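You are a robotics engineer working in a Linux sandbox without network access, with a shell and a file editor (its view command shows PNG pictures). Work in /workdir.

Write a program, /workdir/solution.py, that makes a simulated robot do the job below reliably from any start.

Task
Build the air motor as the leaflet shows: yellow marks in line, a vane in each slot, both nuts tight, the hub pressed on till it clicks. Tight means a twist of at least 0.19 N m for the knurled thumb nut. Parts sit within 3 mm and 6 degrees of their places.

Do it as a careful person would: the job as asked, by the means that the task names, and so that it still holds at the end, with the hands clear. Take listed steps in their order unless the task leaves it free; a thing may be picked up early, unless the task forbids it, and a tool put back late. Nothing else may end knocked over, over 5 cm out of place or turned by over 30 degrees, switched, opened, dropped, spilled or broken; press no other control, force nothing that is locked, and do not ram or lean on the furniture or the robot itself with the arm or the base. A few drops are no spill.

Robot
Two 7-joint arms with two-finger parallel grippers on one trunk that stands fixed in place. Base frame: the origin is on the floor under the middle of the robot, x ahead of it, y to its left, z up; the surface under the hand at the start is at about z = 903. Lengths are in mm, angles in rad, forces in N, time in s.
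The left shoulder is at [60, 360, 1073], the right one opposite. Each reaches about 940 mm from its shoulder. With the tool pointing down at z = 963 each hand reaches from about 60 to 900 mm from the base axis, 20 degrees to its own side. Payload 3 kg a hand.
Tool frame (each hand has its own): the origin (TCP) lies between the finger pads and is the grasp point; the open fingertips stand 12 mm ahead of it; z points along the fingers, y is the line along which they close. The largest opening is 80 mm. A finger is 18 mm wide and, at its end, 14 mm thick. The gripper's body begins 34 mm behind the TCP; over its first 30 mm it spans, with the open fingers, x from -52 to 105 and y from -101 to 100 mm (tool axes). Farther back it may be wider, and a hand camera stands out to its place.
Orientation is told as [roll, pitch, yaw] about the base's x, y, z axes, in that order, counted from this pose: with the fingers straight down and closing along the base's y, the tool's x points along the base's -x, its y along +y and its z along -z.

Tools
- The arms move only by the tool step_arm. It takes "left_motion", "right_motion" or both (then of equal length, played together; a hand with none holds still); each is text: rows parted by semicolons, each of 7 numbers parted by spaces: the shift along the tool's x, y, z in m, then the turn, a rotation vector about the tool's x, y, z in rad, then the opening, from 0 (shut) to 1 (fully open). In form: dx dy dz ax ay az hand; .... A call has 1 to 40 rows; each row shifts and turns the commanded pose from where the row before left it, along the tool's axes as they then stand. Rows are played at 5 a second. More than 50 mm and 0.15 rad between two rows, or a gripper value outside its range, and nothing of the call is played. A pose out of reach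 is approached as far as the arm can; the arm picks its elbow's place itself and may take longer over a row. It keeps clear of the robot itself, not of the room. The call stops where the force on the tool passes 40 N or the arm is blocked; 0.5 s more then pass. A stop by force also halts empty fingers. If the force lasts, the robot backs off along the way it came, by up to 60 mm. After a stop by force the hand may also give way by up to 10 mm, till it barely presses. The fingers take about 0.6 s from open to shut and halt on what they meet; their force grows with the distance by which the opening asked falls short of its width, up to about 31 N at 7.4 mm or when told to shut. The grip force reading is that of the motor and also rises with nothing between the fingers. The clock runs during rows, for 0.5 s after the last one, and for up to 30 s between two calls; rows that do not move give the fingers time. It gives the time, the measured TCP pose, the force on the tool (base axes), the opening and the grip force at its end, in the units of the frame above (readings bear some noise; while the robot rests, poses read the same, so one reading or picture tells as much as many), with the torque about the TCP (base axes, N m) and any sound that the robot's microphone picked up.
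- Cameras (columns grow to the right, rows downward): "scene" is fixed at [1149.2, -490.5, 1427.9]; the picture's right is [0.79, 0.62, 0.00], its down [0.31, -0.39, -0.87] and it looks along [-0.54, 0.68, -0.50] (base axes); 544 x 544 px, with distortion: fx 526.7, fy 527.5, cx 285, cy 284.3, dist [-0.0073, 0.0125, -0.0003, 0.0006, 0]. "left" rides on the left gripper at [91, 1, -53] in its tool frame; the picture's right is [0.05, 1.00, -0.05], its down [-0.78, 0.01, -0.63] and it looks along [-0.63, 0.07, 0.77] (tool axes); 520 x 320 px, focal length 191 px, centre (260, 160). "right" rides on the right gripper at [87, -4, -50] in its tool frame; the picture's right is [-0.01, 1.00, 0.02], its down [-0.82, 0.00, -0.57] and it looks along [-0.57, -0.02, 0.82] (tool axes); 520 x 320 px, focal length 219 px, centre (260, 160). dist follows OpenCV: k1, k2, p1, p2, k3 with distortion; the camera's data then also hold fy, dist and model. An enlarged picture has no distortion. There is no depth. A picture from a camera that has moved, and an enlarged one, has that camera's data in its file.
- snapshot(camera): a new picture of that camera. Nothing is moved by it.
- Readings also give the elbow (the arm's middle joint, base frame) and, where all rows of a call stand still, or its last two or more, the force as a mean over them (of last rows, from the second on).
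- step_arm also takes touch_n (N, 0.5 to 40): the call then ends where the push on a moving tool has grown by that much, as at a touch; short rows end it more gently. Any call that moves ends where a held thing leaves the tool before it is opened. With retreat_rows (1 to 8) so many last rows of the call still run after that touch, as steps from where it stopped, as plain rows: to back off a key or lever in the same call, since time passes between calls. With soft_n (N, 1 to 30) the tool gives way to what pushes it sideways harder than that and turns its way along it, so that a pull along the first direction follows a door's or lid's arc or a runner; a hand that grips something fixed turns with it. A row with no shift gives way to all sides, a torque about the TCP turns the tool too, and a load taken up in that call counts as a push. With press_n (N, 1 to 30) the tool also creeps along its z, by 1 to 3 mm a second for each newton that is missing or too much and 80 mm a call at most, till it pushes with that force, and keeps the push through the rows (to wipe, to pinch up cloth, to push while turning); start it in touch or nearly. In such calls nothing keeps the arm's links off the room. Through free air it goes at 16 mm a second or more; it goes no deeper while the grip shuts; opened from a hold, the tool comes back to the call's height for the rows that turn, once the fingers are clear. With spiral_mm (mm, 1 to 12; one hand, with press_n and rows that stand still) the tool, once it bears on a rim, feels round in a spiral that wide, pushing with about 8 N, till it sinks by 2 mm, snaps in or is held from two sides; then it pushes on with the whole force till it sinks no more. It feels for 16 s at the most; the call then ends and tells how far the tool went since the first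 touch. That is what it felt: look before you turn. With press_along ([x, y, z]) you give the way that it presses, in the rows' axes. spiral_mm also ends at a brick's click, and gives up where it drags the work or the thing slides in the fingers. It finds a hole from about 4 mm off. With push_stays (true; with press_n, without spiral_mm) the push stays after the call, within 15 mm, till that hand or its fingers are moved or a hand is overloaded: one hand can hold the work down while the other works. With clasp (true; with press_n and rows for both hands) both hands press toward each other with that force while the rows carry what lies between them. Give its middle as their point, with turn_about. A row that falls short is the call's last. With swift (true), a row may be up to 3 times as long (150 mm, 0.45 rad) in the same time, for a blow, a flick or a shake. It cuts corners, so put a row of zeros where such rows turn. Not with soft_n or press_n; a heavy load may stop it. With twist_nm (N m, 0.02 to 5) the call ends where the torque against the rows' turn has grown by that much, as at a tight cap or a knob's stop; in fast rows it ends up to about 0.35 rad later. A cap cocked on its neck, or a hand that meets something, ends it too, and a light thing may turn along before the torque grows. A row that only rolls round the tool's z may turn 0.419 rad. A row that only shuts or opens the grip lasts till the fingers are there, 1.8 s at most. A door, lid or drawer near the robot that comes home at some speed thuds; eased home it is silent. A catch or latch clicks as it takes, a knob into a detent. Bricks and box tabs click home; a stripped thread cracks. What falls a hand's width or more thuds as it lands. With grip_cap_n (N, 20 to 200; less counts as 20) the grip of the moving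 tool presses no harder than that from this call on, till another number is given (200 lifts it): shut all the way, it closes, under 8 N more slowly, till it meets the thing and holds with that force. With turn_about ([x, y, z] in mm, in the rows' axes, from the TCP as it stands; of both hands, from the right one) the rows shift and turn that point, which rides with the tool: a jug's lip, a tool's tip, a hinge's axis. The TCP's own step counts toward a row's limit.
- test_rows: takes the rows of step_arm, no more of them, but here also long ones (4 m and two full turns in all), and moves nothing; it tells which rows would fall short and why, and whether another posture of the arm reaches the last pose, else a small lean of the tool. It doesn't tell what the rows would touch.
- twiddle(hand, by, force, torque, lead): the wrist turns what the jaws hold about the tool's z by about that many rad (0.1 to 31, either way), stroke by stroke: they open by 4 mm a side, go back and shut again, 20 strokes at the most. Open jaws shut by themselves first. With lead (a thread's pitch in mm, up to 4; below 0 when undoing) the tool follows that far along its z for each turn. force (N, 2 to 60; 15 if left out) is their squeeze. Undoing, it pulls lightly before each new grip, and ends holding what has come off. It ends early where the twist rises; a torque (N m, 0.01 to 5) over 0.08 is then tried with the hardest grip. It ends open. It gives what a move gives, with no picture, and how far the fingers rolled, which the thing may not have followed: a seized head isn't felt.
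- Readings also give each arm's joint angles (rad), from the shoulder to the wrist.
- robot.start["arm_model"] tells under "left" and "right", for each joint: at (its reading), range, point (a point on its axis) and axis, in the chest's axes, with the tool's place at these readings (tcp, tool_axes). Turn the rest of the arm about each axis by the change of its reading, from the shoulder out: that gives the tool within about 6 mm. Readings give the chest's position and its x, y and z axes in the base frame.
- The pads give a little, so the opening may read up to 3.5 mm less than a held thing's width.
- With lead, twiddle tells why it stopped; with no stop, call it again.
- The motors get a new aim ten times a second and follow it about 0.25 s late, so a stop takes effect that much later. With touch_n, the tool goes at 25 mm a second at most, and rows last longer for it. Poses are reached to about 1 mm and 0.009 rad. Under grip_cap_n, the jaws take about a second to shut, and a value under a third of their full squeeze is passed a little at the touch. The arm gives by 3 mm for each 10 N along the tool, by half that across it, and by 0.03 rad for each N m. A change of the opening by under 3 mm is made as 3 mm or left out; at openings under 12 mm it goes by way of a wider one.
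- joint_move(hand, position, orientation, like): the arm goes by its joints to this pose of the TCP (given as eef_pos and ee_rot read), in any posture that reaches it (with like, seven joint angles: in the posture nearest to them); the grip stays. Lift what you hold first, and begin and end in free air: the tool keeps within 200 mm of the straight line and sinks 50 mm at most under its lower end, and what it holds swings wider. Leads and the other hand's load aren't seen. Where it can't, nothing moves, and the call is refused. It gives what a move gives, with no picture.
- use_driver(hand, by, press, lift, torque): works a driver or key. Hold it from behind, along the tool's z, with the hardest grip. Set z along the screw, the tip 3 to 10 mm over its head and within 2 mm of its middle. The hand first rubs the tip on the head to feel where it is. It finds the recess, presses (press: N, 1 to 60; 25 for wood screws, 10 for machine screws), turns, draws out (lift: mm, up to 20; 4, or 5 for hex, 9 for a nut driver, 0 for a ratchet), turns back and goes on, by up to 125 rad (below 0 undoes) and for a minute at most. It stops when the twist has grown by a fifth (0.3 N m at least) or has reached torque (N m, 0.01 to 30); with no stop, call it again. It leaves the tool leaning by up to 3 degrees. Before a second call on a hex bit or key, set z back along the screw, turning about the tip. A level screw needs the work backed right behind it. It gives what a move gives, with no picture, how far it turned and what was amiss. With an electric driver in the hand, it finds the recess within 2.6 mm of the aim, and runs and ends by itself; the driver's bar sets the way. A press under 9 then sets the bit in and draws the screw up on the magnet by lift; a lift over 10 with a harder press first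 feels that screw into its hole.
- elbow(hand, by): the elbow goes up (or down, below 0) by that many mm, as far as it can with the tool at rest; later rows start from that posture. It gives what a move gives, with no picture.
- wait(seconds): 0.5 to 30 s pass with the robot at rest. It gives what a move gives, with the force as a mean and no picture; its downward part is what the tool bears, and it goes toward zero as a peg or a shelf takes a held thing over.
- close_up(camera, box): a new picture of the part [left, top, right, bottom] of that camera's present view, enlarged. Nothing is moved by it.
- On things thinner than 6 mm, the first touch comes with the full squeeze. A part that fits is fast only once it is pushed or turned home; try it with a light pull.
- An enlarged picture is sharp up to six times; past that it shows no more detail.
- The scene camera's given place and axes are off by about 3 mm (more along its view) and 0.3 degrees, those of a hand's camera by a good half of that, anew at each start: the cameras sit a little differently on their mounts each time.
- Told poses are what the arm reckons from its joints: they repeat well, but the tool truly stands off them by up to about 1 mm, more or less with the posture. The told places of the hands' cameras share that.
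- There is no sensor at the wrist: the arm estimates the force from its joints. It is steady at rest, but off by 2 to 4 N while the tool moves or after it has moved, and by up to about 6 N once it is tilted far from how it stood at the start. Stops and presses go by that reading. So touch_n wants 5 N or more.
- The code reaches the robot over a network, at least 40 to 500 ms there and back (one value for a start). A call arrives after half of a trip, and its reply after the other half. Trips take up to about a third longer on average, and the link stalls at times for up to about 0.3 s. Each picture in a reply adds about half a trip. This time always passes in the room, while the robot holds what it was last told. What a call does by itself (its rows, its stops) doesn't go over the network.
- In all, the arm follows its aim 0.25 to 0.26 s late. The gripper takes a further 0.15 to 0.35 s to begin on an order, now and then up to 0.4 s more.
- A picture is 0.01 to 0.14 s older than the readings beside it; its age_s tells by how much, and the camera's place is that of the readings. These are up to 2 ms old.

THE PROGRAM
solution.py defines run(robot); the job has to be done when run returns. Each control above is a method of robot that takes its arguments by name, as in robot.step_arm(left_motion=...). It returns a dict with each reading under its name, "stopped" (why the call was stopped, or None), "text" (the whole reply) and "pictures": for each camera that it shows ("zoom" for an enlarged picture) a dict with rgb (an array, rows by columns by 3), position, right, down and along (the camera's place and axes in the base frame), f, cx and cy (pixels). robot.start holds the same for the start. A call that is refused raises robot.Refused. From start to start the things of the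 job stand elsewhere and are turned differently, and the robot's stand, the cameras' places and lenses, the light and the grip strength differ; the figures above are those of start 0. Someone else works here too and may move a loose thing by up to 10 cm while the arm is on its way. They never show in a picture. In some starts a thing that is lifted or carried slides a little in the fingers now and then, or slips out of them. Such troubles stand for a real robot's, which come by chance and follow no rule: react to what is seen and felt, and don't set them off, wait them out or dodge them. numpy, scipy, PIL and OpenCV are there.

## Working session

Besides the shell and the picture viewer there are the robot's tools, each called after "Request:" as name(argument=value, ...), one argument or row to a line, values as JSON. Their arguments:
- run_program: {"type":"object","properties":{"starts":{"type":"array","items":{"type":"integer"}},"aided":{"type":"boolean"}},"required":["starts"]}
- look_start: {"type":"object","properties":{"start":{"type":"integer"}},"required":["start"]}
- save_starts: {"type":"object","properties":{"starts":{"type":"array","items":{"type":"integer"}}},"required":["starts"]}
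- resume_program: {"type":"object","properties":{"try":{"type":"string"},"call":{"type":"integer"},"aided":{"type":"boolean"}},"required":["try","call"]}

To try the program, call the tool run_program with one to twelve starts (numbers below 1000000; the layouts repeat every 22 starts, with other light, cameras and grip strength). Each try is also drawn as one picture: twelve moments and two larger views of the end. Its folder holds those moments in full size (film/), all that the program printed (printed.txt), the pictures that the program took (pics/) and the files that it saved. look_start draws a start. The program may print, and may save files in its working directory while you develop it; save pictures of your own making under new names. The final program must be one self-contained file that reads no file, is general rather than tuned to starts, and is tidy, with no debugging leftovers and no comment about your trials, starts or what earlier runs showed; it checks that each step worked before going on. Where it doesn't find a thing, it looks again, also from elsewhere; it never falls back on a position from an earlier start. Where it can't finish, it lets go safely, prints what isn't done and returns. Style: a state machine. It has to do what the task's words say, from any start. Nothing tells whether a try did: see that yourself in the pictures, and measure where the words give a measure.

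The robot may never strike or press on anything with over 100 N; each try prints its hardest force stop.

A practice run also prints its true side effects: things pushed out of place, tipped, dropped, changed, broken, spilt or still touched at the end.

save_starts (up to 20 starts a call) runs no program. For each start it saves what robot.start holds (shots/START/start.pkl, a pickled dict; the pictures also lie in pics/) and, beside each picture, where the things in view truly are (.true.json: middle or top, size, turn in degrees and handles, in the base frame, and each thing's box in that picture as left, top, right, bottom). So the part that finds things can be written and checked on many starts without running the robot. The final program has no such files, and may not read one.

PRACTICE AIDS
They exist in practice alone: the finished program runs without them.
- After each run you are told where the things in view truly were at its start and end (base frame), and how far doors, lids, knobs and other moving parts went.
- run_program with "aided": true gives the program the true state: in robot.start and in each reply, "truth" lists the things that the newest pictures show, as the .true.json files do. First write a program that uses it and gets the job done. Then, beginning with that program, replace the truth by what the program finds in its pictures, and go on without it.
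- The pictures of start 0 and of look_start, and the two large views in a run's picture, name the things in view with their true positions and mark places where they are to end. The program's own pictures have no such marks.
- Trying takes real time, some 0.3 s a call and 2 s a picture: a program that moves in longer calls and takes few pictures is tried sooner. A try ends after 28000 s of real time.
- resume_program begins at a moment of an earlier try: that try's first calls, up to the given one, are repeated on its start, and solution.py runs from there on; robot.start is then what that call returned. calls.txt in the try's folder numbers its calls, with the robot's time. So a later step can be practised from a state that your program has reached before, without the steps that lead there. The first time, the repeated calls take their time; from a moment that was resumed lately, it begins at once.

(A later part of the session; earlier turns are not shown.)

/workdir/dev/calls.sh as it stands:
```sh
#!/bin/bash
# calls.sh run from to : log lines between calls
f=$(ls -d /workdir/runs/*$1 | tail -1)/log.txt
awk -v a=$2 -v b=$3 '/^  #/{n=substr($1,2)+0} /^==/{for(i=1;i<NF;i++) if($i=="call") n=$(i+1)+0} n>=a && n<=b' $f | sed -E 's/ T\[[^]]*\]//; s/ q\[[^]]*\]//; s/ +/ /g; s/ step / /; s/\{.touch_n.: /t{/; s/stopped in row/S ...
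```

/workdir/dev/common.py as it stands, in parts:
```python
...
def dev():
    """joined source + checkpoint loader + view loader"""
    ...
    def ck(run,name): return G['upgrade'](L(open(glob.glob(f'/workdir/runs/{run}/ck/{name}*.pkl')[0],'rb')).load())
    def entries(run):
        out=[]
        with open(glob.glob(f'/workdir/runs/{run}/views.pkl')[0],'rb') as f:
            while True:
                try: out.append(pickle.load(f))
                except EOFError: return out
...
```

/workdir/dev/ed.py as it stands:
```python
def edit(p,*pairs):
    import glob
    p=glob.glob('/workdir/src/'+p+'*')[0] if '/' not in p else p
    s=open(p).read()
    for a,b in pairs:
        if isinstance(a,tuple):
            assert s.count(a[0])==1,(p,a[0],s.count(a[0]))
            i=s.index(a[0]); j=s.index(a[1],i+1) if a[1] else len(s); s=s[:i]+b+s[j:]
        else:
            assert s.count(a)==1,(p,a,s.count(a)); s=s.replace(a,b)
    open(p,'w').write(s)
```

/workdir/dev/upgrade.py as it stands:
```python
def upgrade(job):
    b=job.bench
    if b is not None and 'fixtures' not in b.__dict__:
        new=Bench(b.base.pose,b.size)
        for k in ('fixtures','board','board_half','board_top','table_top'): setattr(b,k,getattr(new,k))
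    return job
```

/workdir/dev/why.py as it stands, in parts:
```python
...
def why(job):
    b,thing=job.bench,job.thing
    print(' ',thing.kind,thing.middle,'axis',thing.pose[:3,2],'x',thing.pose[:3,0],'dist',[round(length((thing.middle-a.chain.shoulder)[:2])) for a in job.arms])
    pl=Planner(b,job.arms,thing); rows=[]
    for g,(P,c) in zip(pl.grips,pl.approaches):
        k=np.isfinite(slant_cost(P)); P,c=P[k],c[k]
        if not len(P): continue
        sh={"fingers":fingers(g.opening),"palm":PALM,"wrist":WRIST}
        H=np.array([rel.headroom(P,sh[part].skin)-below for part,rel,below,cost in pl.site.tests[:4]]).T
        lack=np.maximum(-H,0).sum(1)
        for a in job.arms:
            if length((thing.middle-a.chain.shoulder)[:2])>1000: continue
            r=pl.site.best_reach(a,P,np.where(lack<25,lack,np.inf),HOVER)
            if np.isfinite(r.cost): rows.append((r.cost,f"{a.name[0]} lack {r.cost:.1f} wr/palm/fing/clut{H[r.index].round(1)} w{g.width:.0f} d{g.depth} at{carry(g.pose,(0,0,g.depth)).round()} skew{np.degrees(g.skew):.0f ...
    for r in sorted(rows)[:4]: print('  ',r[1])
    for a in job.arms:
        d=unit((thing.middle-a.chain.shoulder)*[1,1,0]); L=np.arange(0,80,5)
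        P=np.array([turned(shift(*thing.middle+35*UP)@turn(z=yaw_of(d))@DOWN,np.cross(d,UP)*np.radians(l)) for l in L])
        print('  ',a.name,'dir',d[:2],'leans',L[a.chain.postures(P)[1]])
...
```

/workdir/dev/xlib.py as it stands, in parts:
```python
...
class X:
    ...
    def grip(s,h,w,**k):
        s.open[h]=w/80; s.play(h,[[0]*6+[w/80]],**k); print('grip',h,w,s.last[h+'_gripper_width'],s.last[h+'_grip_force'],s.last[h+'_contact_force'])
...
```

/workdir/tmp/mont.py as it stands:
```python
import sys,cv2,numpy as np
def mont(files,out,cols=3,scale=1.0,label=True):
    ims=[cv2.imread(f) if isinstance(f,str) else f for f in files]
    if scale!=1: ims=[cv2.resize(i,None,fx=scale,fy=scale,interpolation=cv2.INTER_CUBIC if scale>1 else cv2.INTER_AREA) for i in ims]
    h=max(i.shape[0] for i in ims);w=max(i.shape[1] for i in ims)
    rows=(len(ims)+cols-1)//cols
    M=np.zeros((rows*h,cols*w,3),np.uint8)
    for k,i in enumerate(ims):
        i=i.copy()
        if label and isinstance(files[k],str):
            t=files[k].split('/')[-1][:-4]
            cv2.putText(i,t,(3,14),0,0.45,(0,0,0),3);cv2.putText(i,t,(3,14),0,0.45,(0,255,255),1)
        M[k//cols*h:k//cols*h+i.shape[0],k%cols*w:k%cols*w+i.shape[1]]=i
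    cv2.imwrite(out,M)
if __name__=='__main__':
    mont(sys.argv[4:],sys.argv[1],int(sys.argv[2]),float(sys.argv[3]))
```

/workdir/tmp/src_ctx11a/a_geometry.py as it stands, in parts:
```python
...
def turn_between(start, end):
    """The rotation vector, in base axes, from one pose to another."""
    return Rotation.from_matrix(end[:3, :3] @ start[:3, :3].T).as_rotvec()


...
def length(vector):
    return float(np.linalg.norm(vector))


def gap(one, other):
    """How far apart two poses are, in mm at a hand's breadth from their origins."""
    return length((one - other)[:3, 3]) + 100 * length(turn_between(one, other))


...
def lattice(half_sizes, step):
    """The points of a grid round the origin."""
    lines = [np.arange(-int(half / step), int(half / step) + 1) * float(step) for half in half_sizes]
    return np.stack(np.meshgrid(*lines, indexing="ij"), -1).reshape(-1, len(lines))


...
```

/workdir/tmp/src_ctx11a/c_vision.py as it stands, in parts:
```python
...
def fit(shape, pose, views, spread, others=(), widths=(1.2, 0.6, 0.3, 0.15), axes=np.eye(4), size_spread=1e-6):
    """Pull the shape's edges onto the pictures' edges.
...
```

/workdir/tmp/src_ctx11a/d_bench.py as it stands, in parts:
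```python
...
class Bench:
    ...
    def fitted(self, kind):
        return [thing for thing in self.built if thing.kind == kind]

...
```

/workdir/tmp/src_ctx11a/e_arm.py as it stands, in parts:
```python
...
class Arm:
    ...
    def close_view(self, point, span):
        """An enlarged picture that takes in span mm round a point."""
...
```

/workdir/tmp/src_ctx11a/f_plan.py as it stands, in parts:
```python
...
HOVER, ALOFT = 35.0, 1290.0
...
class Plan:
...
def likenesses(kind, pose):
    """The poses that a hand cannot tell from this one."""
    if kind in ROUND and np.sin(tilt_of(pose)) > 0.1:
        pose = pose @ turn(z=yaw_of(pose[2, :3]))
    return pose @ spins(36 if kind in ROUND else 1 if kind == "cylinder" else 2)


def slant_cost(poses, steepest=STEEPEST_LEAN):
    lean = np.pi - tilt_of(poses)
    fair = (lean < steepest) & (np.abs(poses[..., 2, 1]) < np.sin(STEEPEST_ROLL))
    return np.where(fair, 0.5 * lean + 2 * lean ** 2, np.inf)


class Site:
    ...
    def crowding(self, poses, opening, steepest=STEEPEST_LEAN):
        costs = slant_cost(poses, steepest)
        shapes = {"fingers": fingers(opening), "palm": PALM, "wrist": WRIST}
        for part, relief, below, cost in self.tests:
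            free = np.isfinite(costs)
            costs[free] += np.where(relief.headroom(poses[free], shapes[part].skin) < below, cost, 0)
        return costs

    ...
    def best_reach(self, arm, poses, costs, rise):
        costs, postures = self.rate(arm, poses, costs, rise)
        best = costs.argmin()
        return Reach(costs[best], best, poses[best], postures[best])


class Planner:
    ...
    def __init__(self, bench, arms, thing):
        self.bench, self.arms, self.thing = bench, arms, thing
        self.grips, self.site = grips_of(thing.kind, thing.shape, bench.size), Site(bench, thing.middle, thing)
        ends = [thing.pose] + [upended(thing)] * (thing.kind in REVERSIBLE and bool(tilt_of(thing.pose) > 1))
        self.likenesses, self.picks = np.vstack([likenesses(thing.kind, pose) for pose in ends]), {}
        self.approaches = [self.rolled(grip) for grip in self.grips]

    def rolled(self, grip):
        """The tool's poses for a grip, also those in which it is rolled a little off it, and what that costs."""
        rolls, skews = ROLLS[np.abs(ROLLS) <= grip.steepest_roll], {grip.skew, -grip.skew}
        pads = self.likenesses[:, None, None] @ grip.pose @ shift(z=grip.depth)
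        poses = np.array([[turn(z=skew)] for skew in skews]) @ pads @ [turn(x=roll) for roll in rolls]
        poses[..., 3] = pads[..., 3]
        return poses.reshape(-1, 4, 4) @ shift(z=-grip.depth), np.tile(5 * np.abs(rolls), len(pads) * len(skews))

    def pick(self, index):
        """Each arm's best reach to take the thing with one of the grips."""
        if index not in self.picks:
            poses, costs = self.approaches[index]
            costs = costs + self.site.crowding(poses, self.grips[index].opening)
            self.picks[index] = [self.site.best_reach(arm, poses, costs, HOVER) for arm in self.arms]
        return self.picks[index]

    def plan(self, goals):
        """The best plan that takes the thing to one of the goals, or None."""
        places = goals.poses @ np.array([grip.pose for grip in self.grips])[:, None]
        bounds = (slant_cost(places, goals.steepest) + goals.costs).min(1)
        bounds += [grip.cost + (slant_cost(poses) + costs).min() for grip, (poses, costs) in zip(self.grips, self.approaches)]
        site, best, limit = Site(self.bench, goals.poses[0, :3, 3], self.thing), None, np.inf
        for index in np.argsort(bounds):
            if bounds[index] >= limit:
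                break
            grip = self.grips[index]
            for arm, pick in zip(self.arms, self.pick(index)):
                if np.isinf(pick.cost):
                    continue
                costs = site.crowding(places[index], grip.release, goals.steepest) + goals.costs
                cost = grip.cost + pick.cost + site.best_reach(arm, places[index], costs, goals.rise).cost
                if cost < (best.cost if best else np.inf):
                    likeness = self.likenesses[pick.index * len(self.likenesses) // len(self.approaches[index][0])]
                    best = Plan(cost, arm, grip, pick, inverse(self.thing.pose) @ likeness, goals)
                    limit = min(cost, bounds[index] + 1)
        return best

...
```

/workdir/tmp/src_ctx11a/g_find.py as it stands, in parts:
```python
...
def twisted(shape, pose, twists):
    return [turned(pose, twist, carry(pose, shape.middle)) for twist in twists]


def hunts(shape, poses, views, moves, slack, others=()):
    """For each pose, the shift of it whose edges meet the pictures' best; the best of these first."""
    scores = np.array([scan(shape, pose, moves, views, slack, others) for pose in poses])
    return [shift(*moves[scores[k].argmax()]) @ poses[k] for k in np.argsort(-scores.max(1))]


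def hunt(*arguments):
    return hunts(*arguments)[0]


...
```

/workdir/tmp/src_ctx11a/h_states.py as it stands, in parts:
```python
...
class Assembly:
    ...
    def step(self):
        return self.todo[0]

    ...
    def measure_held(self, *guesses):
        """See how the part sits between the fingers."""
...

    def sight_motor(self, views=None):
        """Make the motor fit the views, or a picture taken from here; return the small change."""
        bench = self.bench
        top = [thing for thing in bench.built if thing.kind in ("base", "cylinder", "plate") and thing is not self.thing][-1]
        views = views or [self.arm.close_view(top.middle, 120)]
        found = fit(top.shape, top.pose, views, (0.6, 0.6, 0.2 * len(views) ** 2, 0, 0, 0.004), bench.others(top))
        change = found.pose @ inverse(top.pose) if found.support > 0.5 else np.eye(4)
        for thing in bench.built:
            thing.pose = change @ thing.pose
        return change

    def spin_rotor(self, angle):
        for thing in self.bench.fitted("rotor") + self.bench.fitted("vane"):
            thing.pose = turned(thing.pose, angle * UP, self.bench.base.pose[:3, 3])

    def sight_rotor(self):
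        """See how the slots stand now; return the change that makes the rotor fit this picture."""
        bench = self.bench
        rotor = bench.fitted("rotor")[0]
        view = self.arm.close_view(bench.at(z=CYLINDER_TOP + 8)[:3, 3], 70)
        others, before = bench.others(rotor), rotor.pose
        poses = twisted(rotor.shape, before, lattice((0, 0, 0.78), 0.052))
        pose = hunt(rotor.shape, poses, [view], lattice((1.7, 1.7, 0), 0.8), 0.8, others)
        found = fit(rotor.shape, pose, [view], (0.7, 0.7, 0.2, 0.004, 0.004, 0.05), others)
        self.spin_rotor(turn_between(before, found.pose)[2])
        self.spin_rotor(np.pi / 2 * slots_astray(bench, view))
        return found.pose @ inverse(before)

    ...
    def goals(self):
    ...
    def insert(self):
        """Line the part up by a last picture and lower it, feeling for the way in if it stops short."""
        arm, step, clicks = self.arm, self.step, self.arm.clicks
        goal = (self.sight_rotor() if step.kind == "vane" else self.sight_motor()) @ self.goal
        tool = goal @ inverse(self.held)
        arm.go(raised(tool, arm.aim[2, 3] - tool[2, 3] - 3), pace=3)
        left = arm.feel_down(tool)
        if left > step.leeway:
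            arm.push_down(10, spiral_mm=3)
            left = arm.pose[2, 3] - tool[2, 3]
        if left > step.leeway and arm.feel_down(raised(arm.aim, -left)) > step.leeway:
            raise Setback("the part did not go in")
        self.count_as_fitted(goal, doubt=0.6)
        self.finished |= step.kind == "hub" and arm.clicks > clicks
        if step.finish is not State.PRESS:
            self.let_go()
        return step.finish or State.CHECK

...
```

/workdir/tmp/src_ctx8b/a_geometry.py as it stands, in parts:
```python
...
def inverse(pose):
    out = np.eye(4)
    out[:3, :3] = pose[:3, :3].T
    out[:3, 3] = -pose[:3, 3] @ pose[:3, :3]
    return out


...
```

```bash
cd /workdir && ls -la --time-style=full-iso runs/038_start2315/log.txt runs/038_start2315/views.pkl runs/038_start2315/calls.txt runs/038_start23{13,23}/{log.txt,calls.txt} | cut -c24-; ls -lt --time-style=full-iso runs/038_start2315/ck | head -3 | cut -c24-; tail -14 runs/038_start2315/log.txt | sed -E 's/ q\[[^]]*\]//; s/ +/ /g' | cut -c1-220; cat runs/038_start2315/printed.txt | tail; ps aux --sort=-%cpu | head -4 | cut -c1-200; cat dev/harness.py
```

```text
t    10969 1970-01-01 00:00:00.000000000 +0000 runs/038_start2313/calls.txt
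t    72655 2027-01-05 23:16:36.665073879 +0000 runs/038_start2313/log.txt
t     9431 1970-01-01 00:00:00.000000000 +0000 runs/038_start2315/calls.txt
t    61925 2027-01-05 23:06:08.429102093 +0000 runs/038_start2315/log.txt
t 28955140 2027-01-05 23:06:10.681101991 +0000 runs/038_start2315/views.pkl
t    13584 1970-01-01 00:00:00.000000000 +0000 runs/038_start2323/calls.txt
t    86065 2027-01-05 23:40:26.481009668 +0000 runs/038_start2323/log.txt

t 1565086 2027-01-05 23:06:01.633102398 +0000 453_carry.pkl
t 1565105 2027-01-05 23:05:47.853103017 +0000 447_grasp.pkl
== plan (hub) call 447 cpu 185
 plan 0.2s right cost 0.08 grip 0.00 at[-0. 0. 18.3] z[ 0. 0. -1.] pick 0.03 z[ 0. -0. -1.] x[ 0.37 -0.93 0. ]
== grasp (hub) call 447 cpu 186
 #448 1126s step r 7r p[ 614.5 -454.3 962.7] F[-1. -0.5 2. ] T[ 0.09 -0.06 0.11] w34.0 g0 
 fit142 grasp ['hub'] sup 0.79 d[0.48 0.42 0.15] r[0.11 0.15 0.31] at[ 614.67 -453.53 923.81] tilt 0.2
 #450 1130s step r 14r {'touch_n': 8.0} p[ 614.7 -453.6 927.6] F[-0.9 0.9 2.7] T[ 0.11 -0.23 0.07] w34.0 g0 
 left grasp -0.3
 #451 1131s step r 3r p[ 614.7 -453.7 927.9] F[-0.9 0.7 2.1] T[ 0.05 -0.18 0.1 ] w20.0 g40 
 #452 1134s step r 7r p[ 614.6 -453.8 962.6] F[-1.3 0.8 -0.4] T[-0.05 -0.05 -0.04] w20.0 g40 
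 fit143 measure_held ['hub'] sup 0.77 d[-0.53 -0.08 -0.65] r[ 0.58 1.23 -0.39] at[ 614.63 -453.53 959.33] tilt 1.2
 fit144 measure_held ['hub'] sup 0.76 d[-0.37 -0.04 -0.62] r[ 0.63 1.01 -0.34] at[ 614.63 -453.53 959.33] tilt 1.2
 fit145 measure_held ['hub'] sup 0.77 d[ 0.48 -0.08 -0.53] r[ 0.61 -2.46 -0.45] at[ 614.56 -453.37 959.21] tilt 1.5
== carry (hub) call 453 cpu 187
 #454 1138s step r 13r p[ 756.4 -287.9 1035.8] F[-0.7 0.2 1.9] T[ 0.01 -0.18 0.02] w20.0 g40 
USER       PID %CPU %MEM    VSZ   RSS TTY      STAT START   TIME COMMAND
root         1  0.4  0.3  68200 14696 ?        S<Ll Jan04   8:32 /process_api --firecracker-init --addr 0.0.0.0:2024 --max-ws-buffer-size 32768 --block-local-connections --log-vsock-port 5002 --contro
root        46  0.0  0.0      0     0 ?        SN   Jan04   0:36 [khugepaged]
"""Dev only: logs calls and fits, saves overlays and checkpoints. exec'd after the joined source."""
import sys,os,pickle,time,re,traceback,glob
np.set_printoptions(precision=2,suppress=True,linewidth=220)
MAXCALLS=900; MAXWALL=7000; T0=time.time()
class Proxy:
    def __init__(s,r,n=0): s.r=r; s.start=r.start; s.Refused=r.Refused; s.n=n
    def __getattr__(s,name):
        def call(**k):
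            s.n+=1
            if s.n>MAXCALLS or time.time()-T0>MAXWALL: raise RuntimeError('guard')
            r=getattr(s.r,name)(**k)
            if name not in('snapshot','close_up'):
                h=k.get('hand') or ('left' if 'left_motion' in k else 'right')
                m=k.get(h+'_motion','')
                o={a:(np.round(b,2).tolist() if a!='hand' else b) for a,b in k.items() if 'motion' not in a}
                extra=[l for l in r['text'].splitlines() if not re.match(r'(left|right)[_ ](eef|ee_|cont|ft_|grip|joint|elbow|mean)|chest|time_s|stops so',l)]
                print(f"  #{s.n} {r['time_s']:.0f}s {name[:4]} {h[0]} {m.count(';')+1}r {o or ''} p{np.array(r[h+'_eef_pos'])} F{np.array(r[h+'_contact_force'])} T{np.array(r[h+'_ft_torque'])} w{r[h+'_gripper_width']} g{r[h+'_grip_force']:.0f} q{np.array(r[h+'_joint angles'])[[2,3,6]]}",re.sub(r'the force on the tool changed by as much.*?tool got','touch',' / '.join(extra))[:500])
            return r
        return call
_fit=fit; SHOW=[0]
def overlay(view,shape,pose,others,size=1.):
    im=np.ascontiguousarray(view.rgb[...,::-1].clip(0,255).astype('u1'))
    for q in view.project(view.outline(shape,pose,1.0 if shape.reach<45 else 2.0,others,size)[0]):
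        if np.abs(q).max()<2000: cv2.circle(im,tuple(int(x) for x in np.round(q*16)),9,(0,255,0),-1,cv2.LINE_AA,4)
    return im
def fit(shape,pose,views,spread,others=(),**k):
    f=_fit(shape,pose,views,spread,others,**k)
    who=sys._getframe(1).f_code.co_name
    if who not in QUIET and not (who=='find_base' and len(views)==2):
        A=k.get('axes',np.eye(4))[:3,:3]
        kind=[n for n,s in (JOB.bench.shapes.items() if JOB.bench else []) if s is shape]
        SHOW[0]+=1
        print(f"  fit{SHOW[0]:03d} {who} {kind} sup {f.support:.2f} d{(carry(f.pose,shape.middle)-carry(pose,shape.middle))@A} r{np.degrees(turn_between(pose,f.pose))@A} at{carry(f.pose,shape.middle)} tilt {np.degrees(tilt_of(f.pose)):.1f}"+(f" size {f.size:.4f}" if abs(f.size-1)>1e-4 else ''))
        cv2.imwrite(f'fits/{SHOW[0]:03d}.jpg',np.hstack([overlay(v,shape,f.pose,others,f.size) for v in views[:3]]))
    return f
QUIET={'rate','<listcomp>','<genexpr>'}
_find=Finder.find
def _find2(self,*a,**k):
    t=time.process_time(); r=_find(self,*a,**k)
    print('  found',self.kind,f'{time.process_time()-t:.0f}s',' | '.join(f'{t.merit:.2f} {t.middle.round()} t{np.degrees(tilt_of(t.pose)):.0f}' for t in r[:6]))
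    if len(self.views)<3 and r:
        SHOW[0]+=1; cv2.imwrite(f'fits/{SHOW[0]:03d}.jpg',np.hstack([overlay(v,r[0].shape,r[0].pose,self.others) for v in self.views])); print(f'  fit{SHOW[0]:03d} INSPECT {self.kind} {r[0].merit:.2f}')
    return r
Finder.find=_find2
_feel=Arm.feel_down
def _feel2(self,*a,**k):
    r=_feel(self,*a,**k); print(f'  left {sys._getframe(1).f_code.co_name} {r:.1f}'); return r
Arm.feel_down=_feel2
_painted=painted
def painted(*a):
    r=_painted(*a); L=sys._getframe(1).f_locals
    if 'seat' in L: print(f"CHECK {L['step'].name} sup {L['found'].support:.2f} paint {r:.2f}",carry(L['found'].pose,L['top'])-carry(L['seat'],L['top']),f"tilt {np.degrees(tilt_of(L['found'].pose)):.1f}")
    return r
_plan=Planner.plan
def plan_move(*a,**k):
    t=time.process_time(); p=_plan(*a,**k)
    print(f'  plan {time.process_time()-t:.1f}s',p and f'{p.arm.name} cost {p.cost:.2f} grip {p.grip.cost:.2f} at{p.grip.pose[:3,3]} z{p.grip.pose[:3,2]} pick {p.pick.cost:.2f} z{p.pick.pose[:3,2]} x{p.pick.pose[:3,0]}'); return p
Planner.plan=plan_move
class Saver(pickle.Pickler):
    def persistent_id(s,o):
        if isinstance(o,Proxy): return 'robot'
        if isinstance(o,View): return 'none'
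        if isinstance(o,State): return 'state:'+o.name
        if isinstance(o,Step): return 'step:'+o.name
        if isinstance(o,type) and globals().get(o.__name__) is o and o.__module__==__name__: return 'class:'+o.__name__
class Loader(pickle.Unpickler):
    def persistent_load(s,p):
        k,_,n=p.partition(':')
        return {'robot':lambda:ROBOT,'none':lambda:None,'state':lambda:State[n],'class':lambda:globals()[n],'step':lambda:[x for x in STEPS if x.name==n][0]}[k]()
_view_of=Arm.view_of
def view_of(self,picture):
    v=_view_of(self,picture)
    with open('views.pkl','ab') as f: pickle.dump(dict(n=ROBOT.n,state=JOB.state.name,step=JOB.todo[0].name if JOB.todo else '',hand=self.name,tool=self.pose,width=self.width,pose=v.pose,f=picture['f'],cx=picture['cx'],cy=picture['cy'],png=cv2.imencode('.png',np.ascontiguousarray(picture['rgb']))[1]),f)
    return v
Arm.view_of=view_of
def run(robot):
    global JOB,ROBOT
    out=sys.stdout; sys.stdout=open('log.txt','w',buffering=1)
    os.makedirs('fits',exist_ok=True); os.makedirs('ck',exist_ok=True)
    ROBOT=Proxy(robot)
    if robot.start['time_s']>1:
        JOB=Loader(open(f'/workdir/runs/{RESUME[0]}/ck/{RESUME[1]}.pkl','rb')).load(); ROBOT.n=int(RESUME[1].split('_')[0])
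    else: JOB=Assembly(ROBOT)
    for k,v in dict(missed=False,doubt=1.0).items(): JOB.__dict__.setdefault(k,v)
    upgrade(JOB)
    def wrap(name):
        f=getattr(Assembly,name)
        def g(self):
            step=self.todo[0].name if self.todo else 'done'
            print(f'== {name} ({step}) call {ROBOT.n} cpu {time.process_time():.0f}')
            Saver(open(f'ck/{ROBOT.n}_{name}.pkl','wb')).dump(self)
            if (name,step)==STOP or name==STOP: return State.END
            return f(self)
        setattr(Assembly,name,g)
    for st in State:
        if hasattr(Assembly,st.name.lower()): wrap(st.name.lower())
    try:
        if 'experiment' in globals(): experiment(JOB)
        else: JOB.run()
    except Exception: traceback.print_exc(file=sys.stdout); print(traceback.format_exc()[-300:],file=out)
    import resource
    print('todo',len(JOB.todo),'calls',ROBOT.n,f'cpu {time.process_time():.0f}','MB',resource.getrusage(0).ru_maxrss//1024,file=out); sys.stdout=out
RESUME=STOP=None
START=int(re.search(r'start(\d+)',os.getcwd()+'start0').group(1))
```

```bash
cd /workdir && sed -n 14,140p src/a_geometry.py
```

```text
# ---------------------------------------------------------------- poses

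UP = np.array([0.0, 0.0, 1.0])


def shift(x=0.0, y=0.0, z=0.0):
    pose = np.eye(4)
    pose[:3, 3] = x, y, z
    return pose


def turn(x=0.0, y=0.0, z=0.0):
    """The pose that turns by the rotation vector (x, y, z)."""
    pose = np.eye(4)
    pose[:3, :3] = cv2.Rodrigues(np.array([x, y, z], float))[0]
    return pose


def carry(pose, points):
    return np.asarray(points, float) @ pose[:3, :3].T + pose[:3, 3]


def raised(pose, height):
    return shift(z=height) @ pose


def placed(pose, point):
    """The same orientation at another place."""
    out = pose.copy()
    out[:3, 3] = point
    return out


def turned(pose, vector, about=None):
    """The pose turned by a rotation vector in base axes, about a point or its own origin."""
    about = pose[:3, 3] if about is None else np.asarray(about, float)
    return shift(*about) @ turn(*vector) @ shift(*-about) @ pose


def turn_between(start, end):
    """The rotation vector, in base axes, from one pose to another."""
    return Rotation.from_matrix(end[:3, :3] @ start[:3, :3].T).as_rotvec()


def steps_between(start, end, pace, swing):
    """Poses up to the end, at most pace mm and swing rad apart."""
    way, twist = (end - start)[:3, 3], turn_between(start, end)
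    count = int(max(length(way) / pace, length(twist) / swing)) + 1
    return [shift(*way * share) @ turned(start, twist * share) for share in np.arange(1, count + 1) / count]


def length(vector):
    return float(np.linalg.norm(vector))


def gap(one, other):
    """How far apart two poses are, in mm at a hand's breadth from their origins."""
    return length((one - other)[:3, 3]) + 100 * length(turn_between(one, other))


def level_gap(one, other):
    """How far apart the origins of two poses are, seen from above."""
    return length((one - other)[:2, 3])


def unit(vectors):
    return vectors / (np.linalg.norm(vectors, axis=-1, keepdims=True) + 1e-12)


def tilt_of(pose):
    return np.arccos(np.clip(pose[..., 2, 2], -1, 1))


def yaw_of(vector):
    return float(np.arctan2(vector[1], vector[0]))


def wrapped(angle, period=2 * np.pi):
    return (angle + period / 2) % period - period / 2


def spread_over(low, high, step):
    return np.linspace(low, high, int(np.ceil((high - low) / step)) + 1)


def lattice(half_sizes, step):
    """The points of a grid round the origin."""
    lines = [np.arange(-int(half / step), int(half / step) + 1) * float(step) for half in half_sizes]
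    return np.stack(np.meshgrid(*lines, indexing="ij"), -1).reshape(-1, len(lines))


def spins(count):
    return np.array([turn(z=2 * np.pi * k / count) for k in range(count)])


DOWN = turn(y=np.pi)

# ---------------------------------------------------------------- shapes


class Block:
    """A box with rounded upright corners; with full rounding, a cylinder."""

    def __init__(self, half_x, half_y, low, high, radius=0.0, at=(0.0, 0.0), yaw=0.0):
        self.half = np.array([half_x, half_y], float)
        self.low, self.high, self.radius, self.at, self.yaw = low, high, radius, np.array(at), yaw
        self.pose = turn(z=yaw) @ shift(*at)
        signs = np.array([[1, 1], [-1, 1], [-1, -1], [1, -1]])
        corners = np.unique(signs * (self.half - radius), axis=0)
        self.corners = carry(self.pose, np.c_[corners, np.zeros(len(corners))])
        angles = yaw + np.linspace(0, 2 * np.pi, 24 if radius else 4, endpoint=False)
        sides = np.c_[np.cos(angles), np.sin(angles), 0 * angles]
        self.normals = np.vstack([sides, UP, -UP])
        self.offsets = np.r_[(sides @ self.corners.T).max(1) + 0.99 * radius, high, -low]

    def scaled(self, size):
        return Block(*self.half * size, self.low * size, self.high * size, self.radius * size, self.at * size, self.yaw)

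    def hides(self, points, eye, margin):
        """Which of the points the block, grown by margin, hides from the eye."""
        outside = points @ self.normals.T - self.offsets - margin
        rate = (eye - points) @ self.normals.T + 1e-9
        crossing = -outside / rate
        enter = np.where(rate < 0, crossing, 0).max(1)
        leave = np.where(rate > 0, crossing, 1).min(1)
        return np.maximum(enter, 0) < np.minimum(leave, 1)
```

```bash
cd /workdir && sed -n 140,200p src/c_vision.py; grep -n "while" src/*.py | cut -c1-170; cat > tmp/t.py <<'E'
import sys,faulthandler; sys.path.insert(0,'/workdir/dev'); faulthandler.dump_traceback_later(40,exit=True)
from common import *
G=dev(); globals().update(G); cv2.setNumThreads(1)
run='038_start2315'; E=entries(run); e=E[-1]; print(e['n'],e['state'],e['f'],e['cx'],e['cy'],e['width'])
job=ck(run,'453_carry'); arm=job.arm; arm.pose=e['tool']; arm.width=e['width']
arm.close_view=lambda *a: mkview(e)
t=time.time(); job.measure_held(); print('ok',time.time()-t,job.held[:3,3])
E
timeout 100 python3 tmp/t.py
```

```text
    stiffness = np.maximum([*spread, size_spread], 1e-6) ** -2.0
    moved = np.zeros(7)
    step = 1.0 if shape.reach < 45 else 2.0
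    for width in widths:
        middle = carry(pose, shape.middle * size)
        measured = []
        for view in views:
            points, normals = view.outline(shape, pose, step, others, size)
            keep = view.inside(view.project(points))
            if keep.sum() < 5:
                continue
            points, normals = points[keep], normals[keep]
            pixels = view.project(points)
            pull = np.column_stack([((view.project(points + 0.01 * a) - pixels) * normals).sum(1) for a in axes.T]) * 100
            lever = (points - middle) @ axes
            slope = np.c_[pull, np.cross(lever, pull), (lever * pull).sum(1)]
            blur = max(width * view.pixels_per_mm(middle), 0.6)
            measured.append((slope, blur, *view.edges_near(pixels, normals, int(3 * blur) + 2)))
        if not measured:
            return Fit(pose, 0.0, size)
        change = np.zeros(7)
        for _ in range(8):
            matrix, vector, borne = np.diag(stiffness), -stiffness * moved, []
            for slope, blur, offsets, strengths in measured:
                miss = (offsets - (slope @ change)[:, None]) / blur
                belief = strengths * np.exp(-0.5 * miss ** 2)
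                belief /= (belief.sum(1, keepdims=True) + 0.15) * 6 * blur ** 2
                matrix += slope.T @ (slope * belief.sum(1, keepdims=True))
                vector += slope.T @ (belief * offsets).sum(1)
                borne.append((np.minimum(2 * strengths, 1) * (np.abs(miss) < 2)).max(1))
            change = np.linalg.solve(matrix, vector)
        support = float(sum(map(np.sum, borne)) / max(sum(map(len, borne)), FEWEST_POINTS))
        moved += change
        size *= 1 + change[6]
        pose = turned(pose, axes @ change[3:6])
        pose = placed(pose, middle + axes @ change[:3] - pose[:3, :3] @ shape.middle * size)
    return Fit(pose, support, size)
src/e_arm.py:150:        while not self.move(goal, pace=pace, touch_n=force) and self.pose[2, 3] < height - 0.7:
src/g_find.py:91:    while len(chosen) < count and len(scores) and scores.max() > 0:
src/h_states.py:74:        while self.state is not State.END:
455 CARRY 566.8 258.8 -93.5 20.0
ok 0.23812460899353027 [-0.19 -0.23 17.6 ]
```

```bash
cd /workdir && cat > tmp/t.py <<'E'
import sys,tracemalloc; sys.path.insert(0,'/workdir/dev')
from common import *
G=dev(); globals().update(G); cv2.setNumThreads(1)
run='038_start2315'
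names=sorted((os.path.basename(f)[:-4] for f in glob.glob(f'/workdir/runs/{run}/ck/*_plan*')),key=lambda s:int(s.split('_')[0]))
tracemalloc.start(); seen=set()
for nm in names:
    job=ck(run,nm)
    if job.step.kind=='vane' and 'vane' in seen: continue
    seen.add(job.step.kind)
    tracemalloc.reset_peak(); job.plan(); print(nm,job.step.kind,[x>>20 for x in tracemalloc.get_traced_memory()],end='; ')
E
timeout 200 python3 tmp/t.py
```

```text
62_plan bearing [1, 60]; 92_plan rotor [2, 133]; 113_plan cylinder [3, 74]; 128_plan cylinder [3, 21]; 149_plan vane [4, 30]; 251_plan plate [4, 22]; 272_plan bearing [4, 59]; 305_plan nut [5, 208]; 373_plan nut [6, 194]; 432_plan hub [6, 492]; 447_plan hub [7, 263]; 
```

```bash
cd /workdir && dev/calls.sh 038_start2331 210 318 190 | grep -vP "^ #\d+ \d+s [lr] \d+r p.* w(79|80)" | grep -v "found \(plate\|bear\|hub\|nut\|rotor\|cyl\)\|plan .*None" | cut -c1-175 | head -90
```

```text
== carry (vane 3) call 210
 #211 539s l 21r p[598.5 108.7 997.7] F[-1.1 -0.6 -1. ] w0.0 g18 STOP 4 : the held thing left the tool; the commanded pose is now the measured one
Setback in CARRY: the left arm was STOP 4 : the held thing left the tool; the commanded pose is now the measured one
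== recover (vane 3) call 211
 #212 540s l 2r p[598.5 108.6 997.4] F[-1.1 -0.7 -1.1] w0.0 g18 
 #213 542s l 2r p[598.5 108.6 997.4] F[-1. -0.7 -1.2] w9.9 g0 
 #214 544s l 6r p[ 598.1 108.6 1032.2] F[-0.2 -0.7 0.2] w9.9 g0 
== survey (vane 3) call 214
 found vane 2s 0.80 [568. 132. 905.] t90 | 0.77 [599. 173. 920.] t0 | 0.37 [564. 119. 920.] t6 | 0.30 [563. 148. 921.] t11 | 0.21 [667. 80. 938.] t11 | 0.20 [705. 36. 954.] t6
== inspect (vane 3) call 233
 found vane 1s 0.89 [568. 132. 905.] t89
 fit071 INSPECT vane 0.89
== plan (vane 3) call 237
 plan 0.2s left cost 0.15 grip 0.00 at[ 3.35 0. 40.46] z[ 0. 0. -1.] pick 0.07 z[-0. -0. -1.] x[-1. -0.08 0. ]
 plan 0.2s right cost 25.01 grip 12.57 at[-0. -8.3 26.78] z[ 0. 0.61 -0.79] pick 9.96 z[ 0.69 -0.42 -0.59] x[ 0.36 -0.51 0.78]
 plan 0.2s left cost 21.48 grip 9.43 at[ 0. 11.61 22.47] z[-0. -0.92 -0.38] pick 4.00 z[ 0.02 -0.44 -0.9 ] x[ 0.52 0.77 -0.37]
== grasp (vane 3) call 237
 #240 631s l 26r p[566.9 136.4 951.2] F[ 0. -1.6 1.2] w39.8 g0 
 fit072 grasp ['vane'] sup 0.55 d[ 0.39 1.09 -0.11] r[-0.12 0.2 0.26] at[567.98 132.96 905.18] tilt 89.4
 #242 636s l 15r t{8.0} p[567.3 138. 917. ] F[-1.8 -0.4 4.6] w40.0 g0 
 left grasp 0.5
 #243 638s l 3r p[563.4 138.5 915.6] F[-11.6 1.6 1.7] w11.2 g26 
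 #244 640s l 7r p[567.1 138.5 951.5] F[-1. -0.3 0. ] w11.0 g26 
 fit073 measure_held ['vane'] sup 0.27 d[ 0.71 -0.05 0.22] r[-1.26 1.27 -0.02] at[570.93 133.81 940.44] tilt 89.3
 fit074 measure_held ['vane'] sup 0.26 d[ 0.49 -0.02 0.11] r[-1.93 2.21 0.29] at[570.07 133.99 940.41] tilt 88.8
 fit075 measure_held ['vane'] sup 0.28 d[-0.9 0.35 -0.34] r[-0.31 -1.32 0.88] at[568.85 133.09 941.22] tilt 91.4
 fit076 measure_held ['vane'] sup 0.58 d[-0.46 0.24 -0.59] r[ 2.4 -0.64 0.88] at[568.12 133.57 941.12] tilt 90.2
 fit077 measure_held ['vane'] sup 0.87 d[-0.11 -0.12 -0.68] r[ 3.17 0.33 -0.92] at[567.06 133.88 940.9 ] tilt 89.6
 fit078 measure_held ['vane'] sup 0.28 d[ 0.97 -0.11 0.26] r[ 0.09 0.56 -0.48] at[571.77 133.56 940.56] tilt 89.1
 fit079 measure_held ['vane'] sup 0.83 d[ 0.77 -0.13 -0.45] r[ 3.26 0.26 -0.92] at[566.89 133.53 940.81] tilt 89.6
== carry (vane 3) call 245
 #246 647s l 25r p[ 614.8 -147.6 946. ] F[-0.8 -0.9 1.3] w11.0 g25 
 fit080 measure_held ['vane'] sup 0.85 d[ 0.31 0.14 -0.16] r[ 1.12 0.02 -0.15] at[ 625.49 -147.91 942.32] tilt 0.2
 fit081 measure_held ['vane'] sup 0.85 d[ 0.31 0.14 -0.16] r[ 1.12 0.02 -0.15] at[ 625.49 -147.91 942.32] tilt 0.2
== set_down (vane 3) call 247
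 #248 651s l 9r t{8.0} p[ 615. -147.3 925.7] F[-0.2 -1.6 2.1] w11.0 g26 
 left lay_down -0.6
 #249 653s l 2r p[ 615.3 -146.9 925.9] F[-0.7 -1.6 1.5] w19.0 g0 
 #250 655s l 8r p[ 614.9 -147.2 971.6] F[-1.4 -0.8 1.3] w19.0 g0 
== inspect (vane 3) call 250
 found vane 1s 0.92 [585. 170. 906.] t90
 fit082 INSPECT vane 0.92
== plan (vane 3) call 254
 plan 0.2s left cost 0.17 grip 0.00 at[ 3.35 0. 40.46] z[ 0. 0. -1.] pick 0.08 z[-0. -0. -1.] x[-1. -0.08 0. ]
 plan 0.2s left cost 15.50 grip 2.35 at[ 0. 12.92 35.84] z[-0. -0.87 -0.5 ] pick 5.94 z[ 0.49 0.06 -0.87] x[-0.85 -0.16 -0.49]
 plan 0.2s right cost 12.27 grip 2.35 at[ -0. -11.25 38.01] z[ 0. 0.71 -0.71] pick 6.99 z[ 0.68 0.17 -0.71] x[0.7 0.14 0.7 ]
 plan 0.2s left cost 11.55 grip 2.35 at[ 0. 13.52 34.61] z[-0. -0.92 -0.38] pick 0.90 z[ 0.37 0.04 -0.93] x[-0.91 -0.17 -0.38]
 plan 0.2s left cost 11.25 grip 2.35 at[ -0. -11.25 38.01] z[ 0. 0.71 -0.71] pick 6.94 z[ 0.68 0.17 -0.71] x[0.7 0.14 0.7 ]
== grasp (vane 3) call 254
 #255 676s l 17r p[565.6 166.5 952.1] F[-0.9 -1.7 2. ] w24.2 g0 
 fit083 grasp ['vane'] sup 0.99 d[-0.51 0.56 0. ] r[ 0.07 0.02 -0.05] at[584.49 170.38 905.85] tilt 89.5
 #257 681s l 14r t{8.0} p[565.1 166.6 918. ] F[-1.8 -1.1 2.4] w24.2 g0 
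 left grasp 0.8
 #258 682s l 2r p[565. 166.2 917.8] F[-1.3 -2.2 4. ] w10.9 g27 
 #259 685s l 7r p[564.7 167. 952.5] F[-1.4 -0.9 0.1] w10.9 g26 
 fit084 measure_held ['vane'] sup 0.98 d[0.83 0.21 0.82] r[-0.16 2.83 -0.39] at[584.24 171.64 940.87] tilt 92.4
 fit085 measure_held ['vane'] sup 0.99 d[ 0.79 -0.29 0.34] r[ 3.38 2.3 -0.91] at[584.27 171.65 940.54] tilt 91.6
 fit086 measure_held ['vane'] sup 0.92 d[ 0.5 0.19 -0.41] r[-0.42 1.45 -0.26] at[584.62 171.72 941.61] tilt 79.0
== carry (vane 3) call 260
 #261 694s l 33r p[ 641.2 -103.5 963.9] F[-1. -2. 0.4] w10.9 g26 
 fit087 measure_held ['vane'] sup 0.92 d[ 0.08 -0.12 0.43] r[-0. 1.67 -0.01] at[ 651.92 -109.98 943.47] tilt 1.7
 fit088 measure_held ['vane'] sup 0.91 d[ 0.06 -0.11 -0.17] r[ 0.57 2.59 -0.1 ] at[ 650.98 -109.39 942.98] tilt 13.4
== set_down (vane 3) call 262
 #263 697s l 9r t{8.0} p[ 640.8 -102.9 942.7] F[-1.5 -1.3 1.1] w10.9 g26 
 left lay_down -0.3
 #264 699s l 2r p[ 640.8 -102.9 943.1] F[-1.6 -1.4 1.1] w18.9 g0 
 #265 702s l 8r p[ 640.9 -103.3 988.2] F[-0.7 -1.1 0.8] w18.9 g0 
== inspect (vane 3) call 265
 found vane 1s 0.26 [ 661. -111. 926.] t19
 fit089 INSPECT vane 0.26
== survey (vane 3) call 269
 found vane 3s 0.84 [ 625. -150. 922.] t1 | 0.81 [ 672. -123. 905.] t89 | 0.57 [ 669. -269. 899.] t89 | 0.46 [ 658. -269. 912.] t5 | 0.30 [ 763. -199. 915.] t8 | 0.30 [ 619. -
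== inspect (vane 3) call 288
 found vane 1s 0.93 [ 672. -122. 905.] t90
 fit090 INSPECT vane 0.93
== plan (vane 3) call 292
 plan 0.2s left cost 0.15 grip 0.00 at[ 3.35 0. 40.46] z[ 0. 0. -1.] pick 0.07 z[-0. -0. -1.] x[-1. -0.08 0. ]
 plan 0.2s left cost 21.79 grip 2.35 at[ 0. 13.52 34.61] z[-0. -0.92 -0.38] pick 7.15 z[ 0.32 -0.22 -0.92] x[-0.79 0.47 -0.39]
 plan 0.2s left cost 21.80 grip 2.35 at[ 0. 13.52 34.61] z[-0. -0.92 -0.38] pick 7.15 z[ 0.32 -0.22 -0.92] x[-0.79 0.47 -0.39]
 plan 0.2s left cost 17.80 grip 2.35 at[ 0. 13.52 34.61] z[-0. -0.92 -0.38] pick 7.15 z[ 0.32 -0.22 -0.92] x[-0.79 0.47 -0.39]
 plan 0.2s left cost 17.83 grip 2.35 at[ 0. 13.52 34.61] z[-0. -0.92 -0.38] pick 7.15 z[ 0.32 -0.22 -0.92] x[-0.79 0.47 -0.39]
== grasp (vane 3) call 292
 #294 804s l 40r p[ 658. -113.7 953.7] F[-1.1 -0.3 0.5] w24.0 g0 
 fit091 grasp ['vane'] sup 0.92 d[-0.85 0.5 -0.17] r[0.09 0.06 0.16] at[ 671.56 -121.96 904.96] tilt 89.9
 #296 809s l 15r t{8.0} p[ 658.1 -113.4 918.2] F[-1.7 -1.3 1. ] w24.0 g0 
 left grasp -0.3
 #297 811s l 2r p[ 658.1 -113.4 918.3] F[-1.7 -1.3 1.1] w10.9 g26 
 #298 813s l 7r p[ 657.9 -113.4 953.6] F[-1. -1. -0.1] w10.9 g26 
 fit092 measure_held ['vane'] sup 0.75 d[0.29 0.13 0. ] r[-0.44 0.44 0.35] at[ 671.47 -122.11 939.54] tilt 90.2
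 fit093 measure_held ['vane'] sup 0.74 d[0.35 0.13 0.03] r[-0.33 0.39 0.32] at[ 671.21 -121.96 939.62] tilt 90.3
```

```bash
cd /workdir && dev/calls.sh 038_start2331 60 424 190 | grep -P "^== (survey|check|insert|turn)|sight_motor|sight_rotor|found .*rotor|F\[ ?-?(\d\d|[6-9])\.|F\[ ?-?[\d.]+ -?(\d\d|[6-9])\." | cut -c1-150 | sed 's/r\[.*at/at/' | sed -n '8,62p'
```

```text
 fit022 sight_motor ['base'] sup 0.81 d[-0.77 -0.93 -0.78] at[705.28 88.51 951.71] tilt 0.0
== check (rotor) call 106
 fit023 sight_motor ['base'] sup 0.61 d[ 1.04 -0.04 -0.25] at[706.31 88.47 951.46] tilt 0.0
== insert (cylinder) call 122
 fit032 sight_motor ['base'] sup 0.81 d[-0.97 0.08 0.03] at[705.34 88.54 951.5 ] tilt 0.0
== check (cylinder) call 127
 fit033 sight_motor ['base'] sup 0.66 d[ 0.66 -0.27 0.73] at[706. 88.28 952.23] tilt 0.0
 fit035 sight_motor ['base'] sup 0.81 d[ 0.21 0.73 -0.03] at[706.21 89.01 952.19] tilt 0.0
== check (cylinder) call 136
 fit036 sight_motor ['base'] sup 0.65 d[-0.28 -0.68 -0.11] at[705.93 88.33 952.08] tilt 0.0
== insert (vane 1) call 152
 fit047 sight_rotor ['rotor'] sup 0.88 d[0.24 0.15 0.14] at[706.17 87.68 965.8 ] tilt 0.1
== check (vane 1) call 157
 fit048 sight_motor ['cylinder'] sup 0.71 d[-0.05 -1.15 1.25] at[705.88 87.18 955.58] tilt 0.0
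== check (vane 1) call 161
 fit050 sight_motor ['cylinder'] sup 0.51 d[-0.42 0.25 -1.68] at[705.46 87.43 953.9 ] tilt 0.0
== turn_rotor (vane 2) call 171
 fit053 sight_motor ['cylinder'] sup 0.93 d[-0.59 0.87 0.28] at[704.87 88.3 954.18] tilt 0.0
 fit054 sight_rotor ['rotor'] sup 0.88 d[ 0.14 -0.57 -0.17] at[705.81 87.73 965.34] tilt 0.1
== insert (vane 2) call 185
 fit061 sight_rotor ['rotor'] sup 0.89 d[-0.38 0.23 0.26] at[706.09 87.73 965.76] tilt 0.1
== check (vane 2) call 190
 fit062 sight_motor ['cylinder'] sup 0.68 d[ 1.27 -1.04 1.39] at[706.14 87.26 955.56] tilt 0.0
== turn_rotor (vane 3) call 198
 fit065 sight_motor ['cylinder'] sup 0.81 d[-0.99 1.24 -0.68] at[705.15 88.5 954.88] tilt 0.0
 fit066 sight_rotor ['rotor'] sup 0.85 d[-0.09 -0.08 -0.27] at[705.86 88.42 965.95] tilt 0.2
== survey (vane 3) call 214
 #243 638s l 3r p[563.4 138.5 915.6] F[-11.6 1.6 1.7] w11.2 g26 
== survey (vane 3) call 269
== insert (vane 3) call 316
 fit104 sight_rotor ['rotor'] sup 0.26 d[ 0.61 -0.3 0.03] at[707.36 86.6 966.24] tilt 0.1
== insert (vane 3) call 327
 fit107 sight_rotor ['rotor'] sup 0.25 d[ 0.41 -0.88 0.02] at[707.16 86.83 966.23] tilt 0.1
== turn_rotor (vane 3) call 345
 fit111 sight_motor ['cylinder'] sup 0.28 d[-0.57 -1.34 0.07] at[704.59 87.17 954.95] tilt 0.0
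 fit112 sight_rotor ['rotor'] sup 0.13 d[ 0.25 -0.24 0.02] at[707. 86.66 966.23] tilt 0.0
== insert (vane 3) call 360
 fit119 sight_rotor ['rotor'] sup 0.22 d[0.92 0.29 0.05] at[707.67 87.2 966.26] tilt 0.0
== insert (vane 3) call 371
 fit122 sight_rotor ['rotor'] sup 0.24 d[0.17 0.04 0.01] at[706.93 86.95 966.23] tilt 0.0
== insert (vane 3) call 397
 fit132 sight_rotor ['rotor'] sup 0.24 d[ 0.61 -0.58 0.01] at[707.36 86.32 966.22] tilt 0.1
== insert (vane 3) call 409
 fit135 sight_rotor ['rotor'] sup 0.26 d[ 0.73 -0.78 0.01] at[707.49 86.12 966.23] tilt 0.1
```

```bash
cd /workdir && python3 - <<'E'
import sys; sys.path.insert(0,'dev')
from ed import edit
edit('f_',('''        self.approaches = [self.rolled(grip) for grip in self.grips]
''','''        self.least_costs = [(slant_cost(poses) + costs).min() for poses, costs in map(self.rolled, self.grips)]
'''),
(('    def pick(self, index):','    def plan(self, goals):'),'''    def pick(self, index):
        """Each arm's best reach to take the thing with one of the grips. Its index is that of the likeness."""
        if index not in self.picks:
            poses, costs = self.rolled(self.grips[index])
            costs = costs + self.site.crowding(poses, self.grips[index].opening)
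            self.picks[index] = [self.site.best_reach(arm, poses, costs, HOVER) for arm in self.arms]
            for reach in self.picks[index]:
                reach.index //= len(poses) // len(self.likenesses)
        return self.picks[index]

'''),
('''        bounds += [grip.cost + (slant_cost(poses) + costs).min() for grip, (poses, costs) in zip(self.grips, self.approaches)]
''','''        bounds += [grip.cost + cost for grip, cost in zip(self.grips, self.least_costs)]
'''),
('''                    likeness = self.likenesses[pick.index * len(self.likenesses) // len(self.approaches[index][0])]
                    best = Plan(cost, arm, grip, pick, inverse(self.thing.pose) @ likeness, goals)
''','''                    best = Plan(cost, arm, grip, pick, inverse(self.thing.pose) @ self.likenesses[pick.index], goals)
'''))
edit('h_',(('    def sight_motor(self','    def spin_rotor'),'''    def sight_motor(self, views=None):
        """Make the motor, which may have been pushed aside, fit the views or a picture from here; return the change."""
        bench, change = self.bench, np.eye(4)
        top = [thing for thing in bench.built if thing.kind in ("base", "cylinder", "plate") and thing is not self.thing][-1]
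        views = views or [self.arm.close_view(top.middle, 120)]
        spread, others = (0.6, 0.6, 0.2 * len(views) ** 2, 0, 0, 0.004), bench.others(top)
        found = fit(top.shape, top.pose, views, spread, others)
        if found.support < 0.6:
            poses = twisted(top.shape, top.pose, lattice((0, 0, 0.1), 0.016))
            pushed = [fit(top.shape, pose, views, spread, others)
                      for pose in hunts(top.shape, poses, views, lattice((15, 15, 0), 1.2), 1.0, others)[:3]]
            found = max(found, *pushed, key=lambda entry: entry.support + 0.15 * (entry is found))
        if found.support > 0.5:
            change = found.pose @ inverse(top.pose)
        for thing in bench.built:
            thing.pose = change @ thing.pose
        return change

'''),
(('        others, before = bench.others(rotor), rotor.pose','        self.spin_rotor(np.pi / 2'),'''        before = rotor.pose
        self.sight_motor([view])
        others, poses = bench.others(rotor), twisted(rotor.shape, rotor.pose, lattice((0, 0, 0.78), 0.052))
        pose = hunt(rotor.shape, poses, [view], lattice((1.7, 1.7, 0), 0.8), 0.8, others)
        found = fit(rotor.shape, pose, [view], (0.7, 0.7, 0.2, 0.004, 0.004, 0.05), others)
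        self.spin_rotor(turn_between(rotor.pose, found.pose)[2])
'''),
('''        goal = (self.sight_rotor() if step.kind == "vane" else self.sight_motor()) @ self.goal
''','''        change = self.sight_rotor() if step.kind == "vane" else self.sight_motor()
        goal, self.way.goals.poses = change @ self.goal, change @ self.way.goals.poses
'''))
E
sed -i 's/pl\.approaches/map(pl.rolled,pl.grips)/' dev/why.py
cat > tmp/t.py <<'E'
import sys,tracemalloc; sys.path.insert(0,'/workdir/dev')
from common import *
G=dev(); globals().update(G); cv2.setNumThreads(1)
for run,names in (('038_start2331',['152_insert','185_insert','316_insert','360_insert']),('037_start2270',['189_insert','222_insert'])):
    E={e['n']:e for e in entries(run)}
    for nm in names:
        job=ck(run,nm); job.arm.close_view=lambda *a: mkview(E[int(nm.split('_')[0])+1]); r=job.bench.fitted('rotor')[0]; p=r.pose; V=[v.middle for v in job.bench.fitted('vane')]
        t=time.time(); c=job.sight_rotor(); print(nm,(c@p)[:3,3],np.degrees(turn_between(p,c@p))[2].round(1),(c@p-r.pose)[:3,3],[round(length(v.middle-m)) for v,m in zip(job.bench.fitted('vane'),V)],round(time.time()-t,1))
job=ck('038_start2315','432_plan'); tracemalloc.start(); job.plan(); print([x>>20 for x in tracemalloc.get_traced_memory()],job.way.cost,gap(job.way.likeness,ck('038_start2315','432_grasp').way.likeness))
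E
timeout 200 python3 tmp/t.py
```

```text
152_insert [706.09  87.66 928.19] -0.1 [0.73 0.05 0.06] [] 0.3
185_insert [705.9   87.71 928.37] -0.1 [ 0.51 -0.1   0.07] [1] 0.3
316_insert [712.79  86.95 928.65] -0.4 [ 0.51 -0.04  0.05] [7, 7] 0.5
360_insert [712.88  87.06 928.52] 0.1 [ 0.91 -0.38  0.08] [27, 25] 0.5
189_insert [773.06  -8.95 928.73] -0.2 [0.78 0.06 0.07] [1] 0.3
222_insert [773.19  -8.86 928.92] -0.1 [0.94 0.07 0.1 ] [22, 22] 0.3
[0, 98] 5.450700117469173 0.0
```

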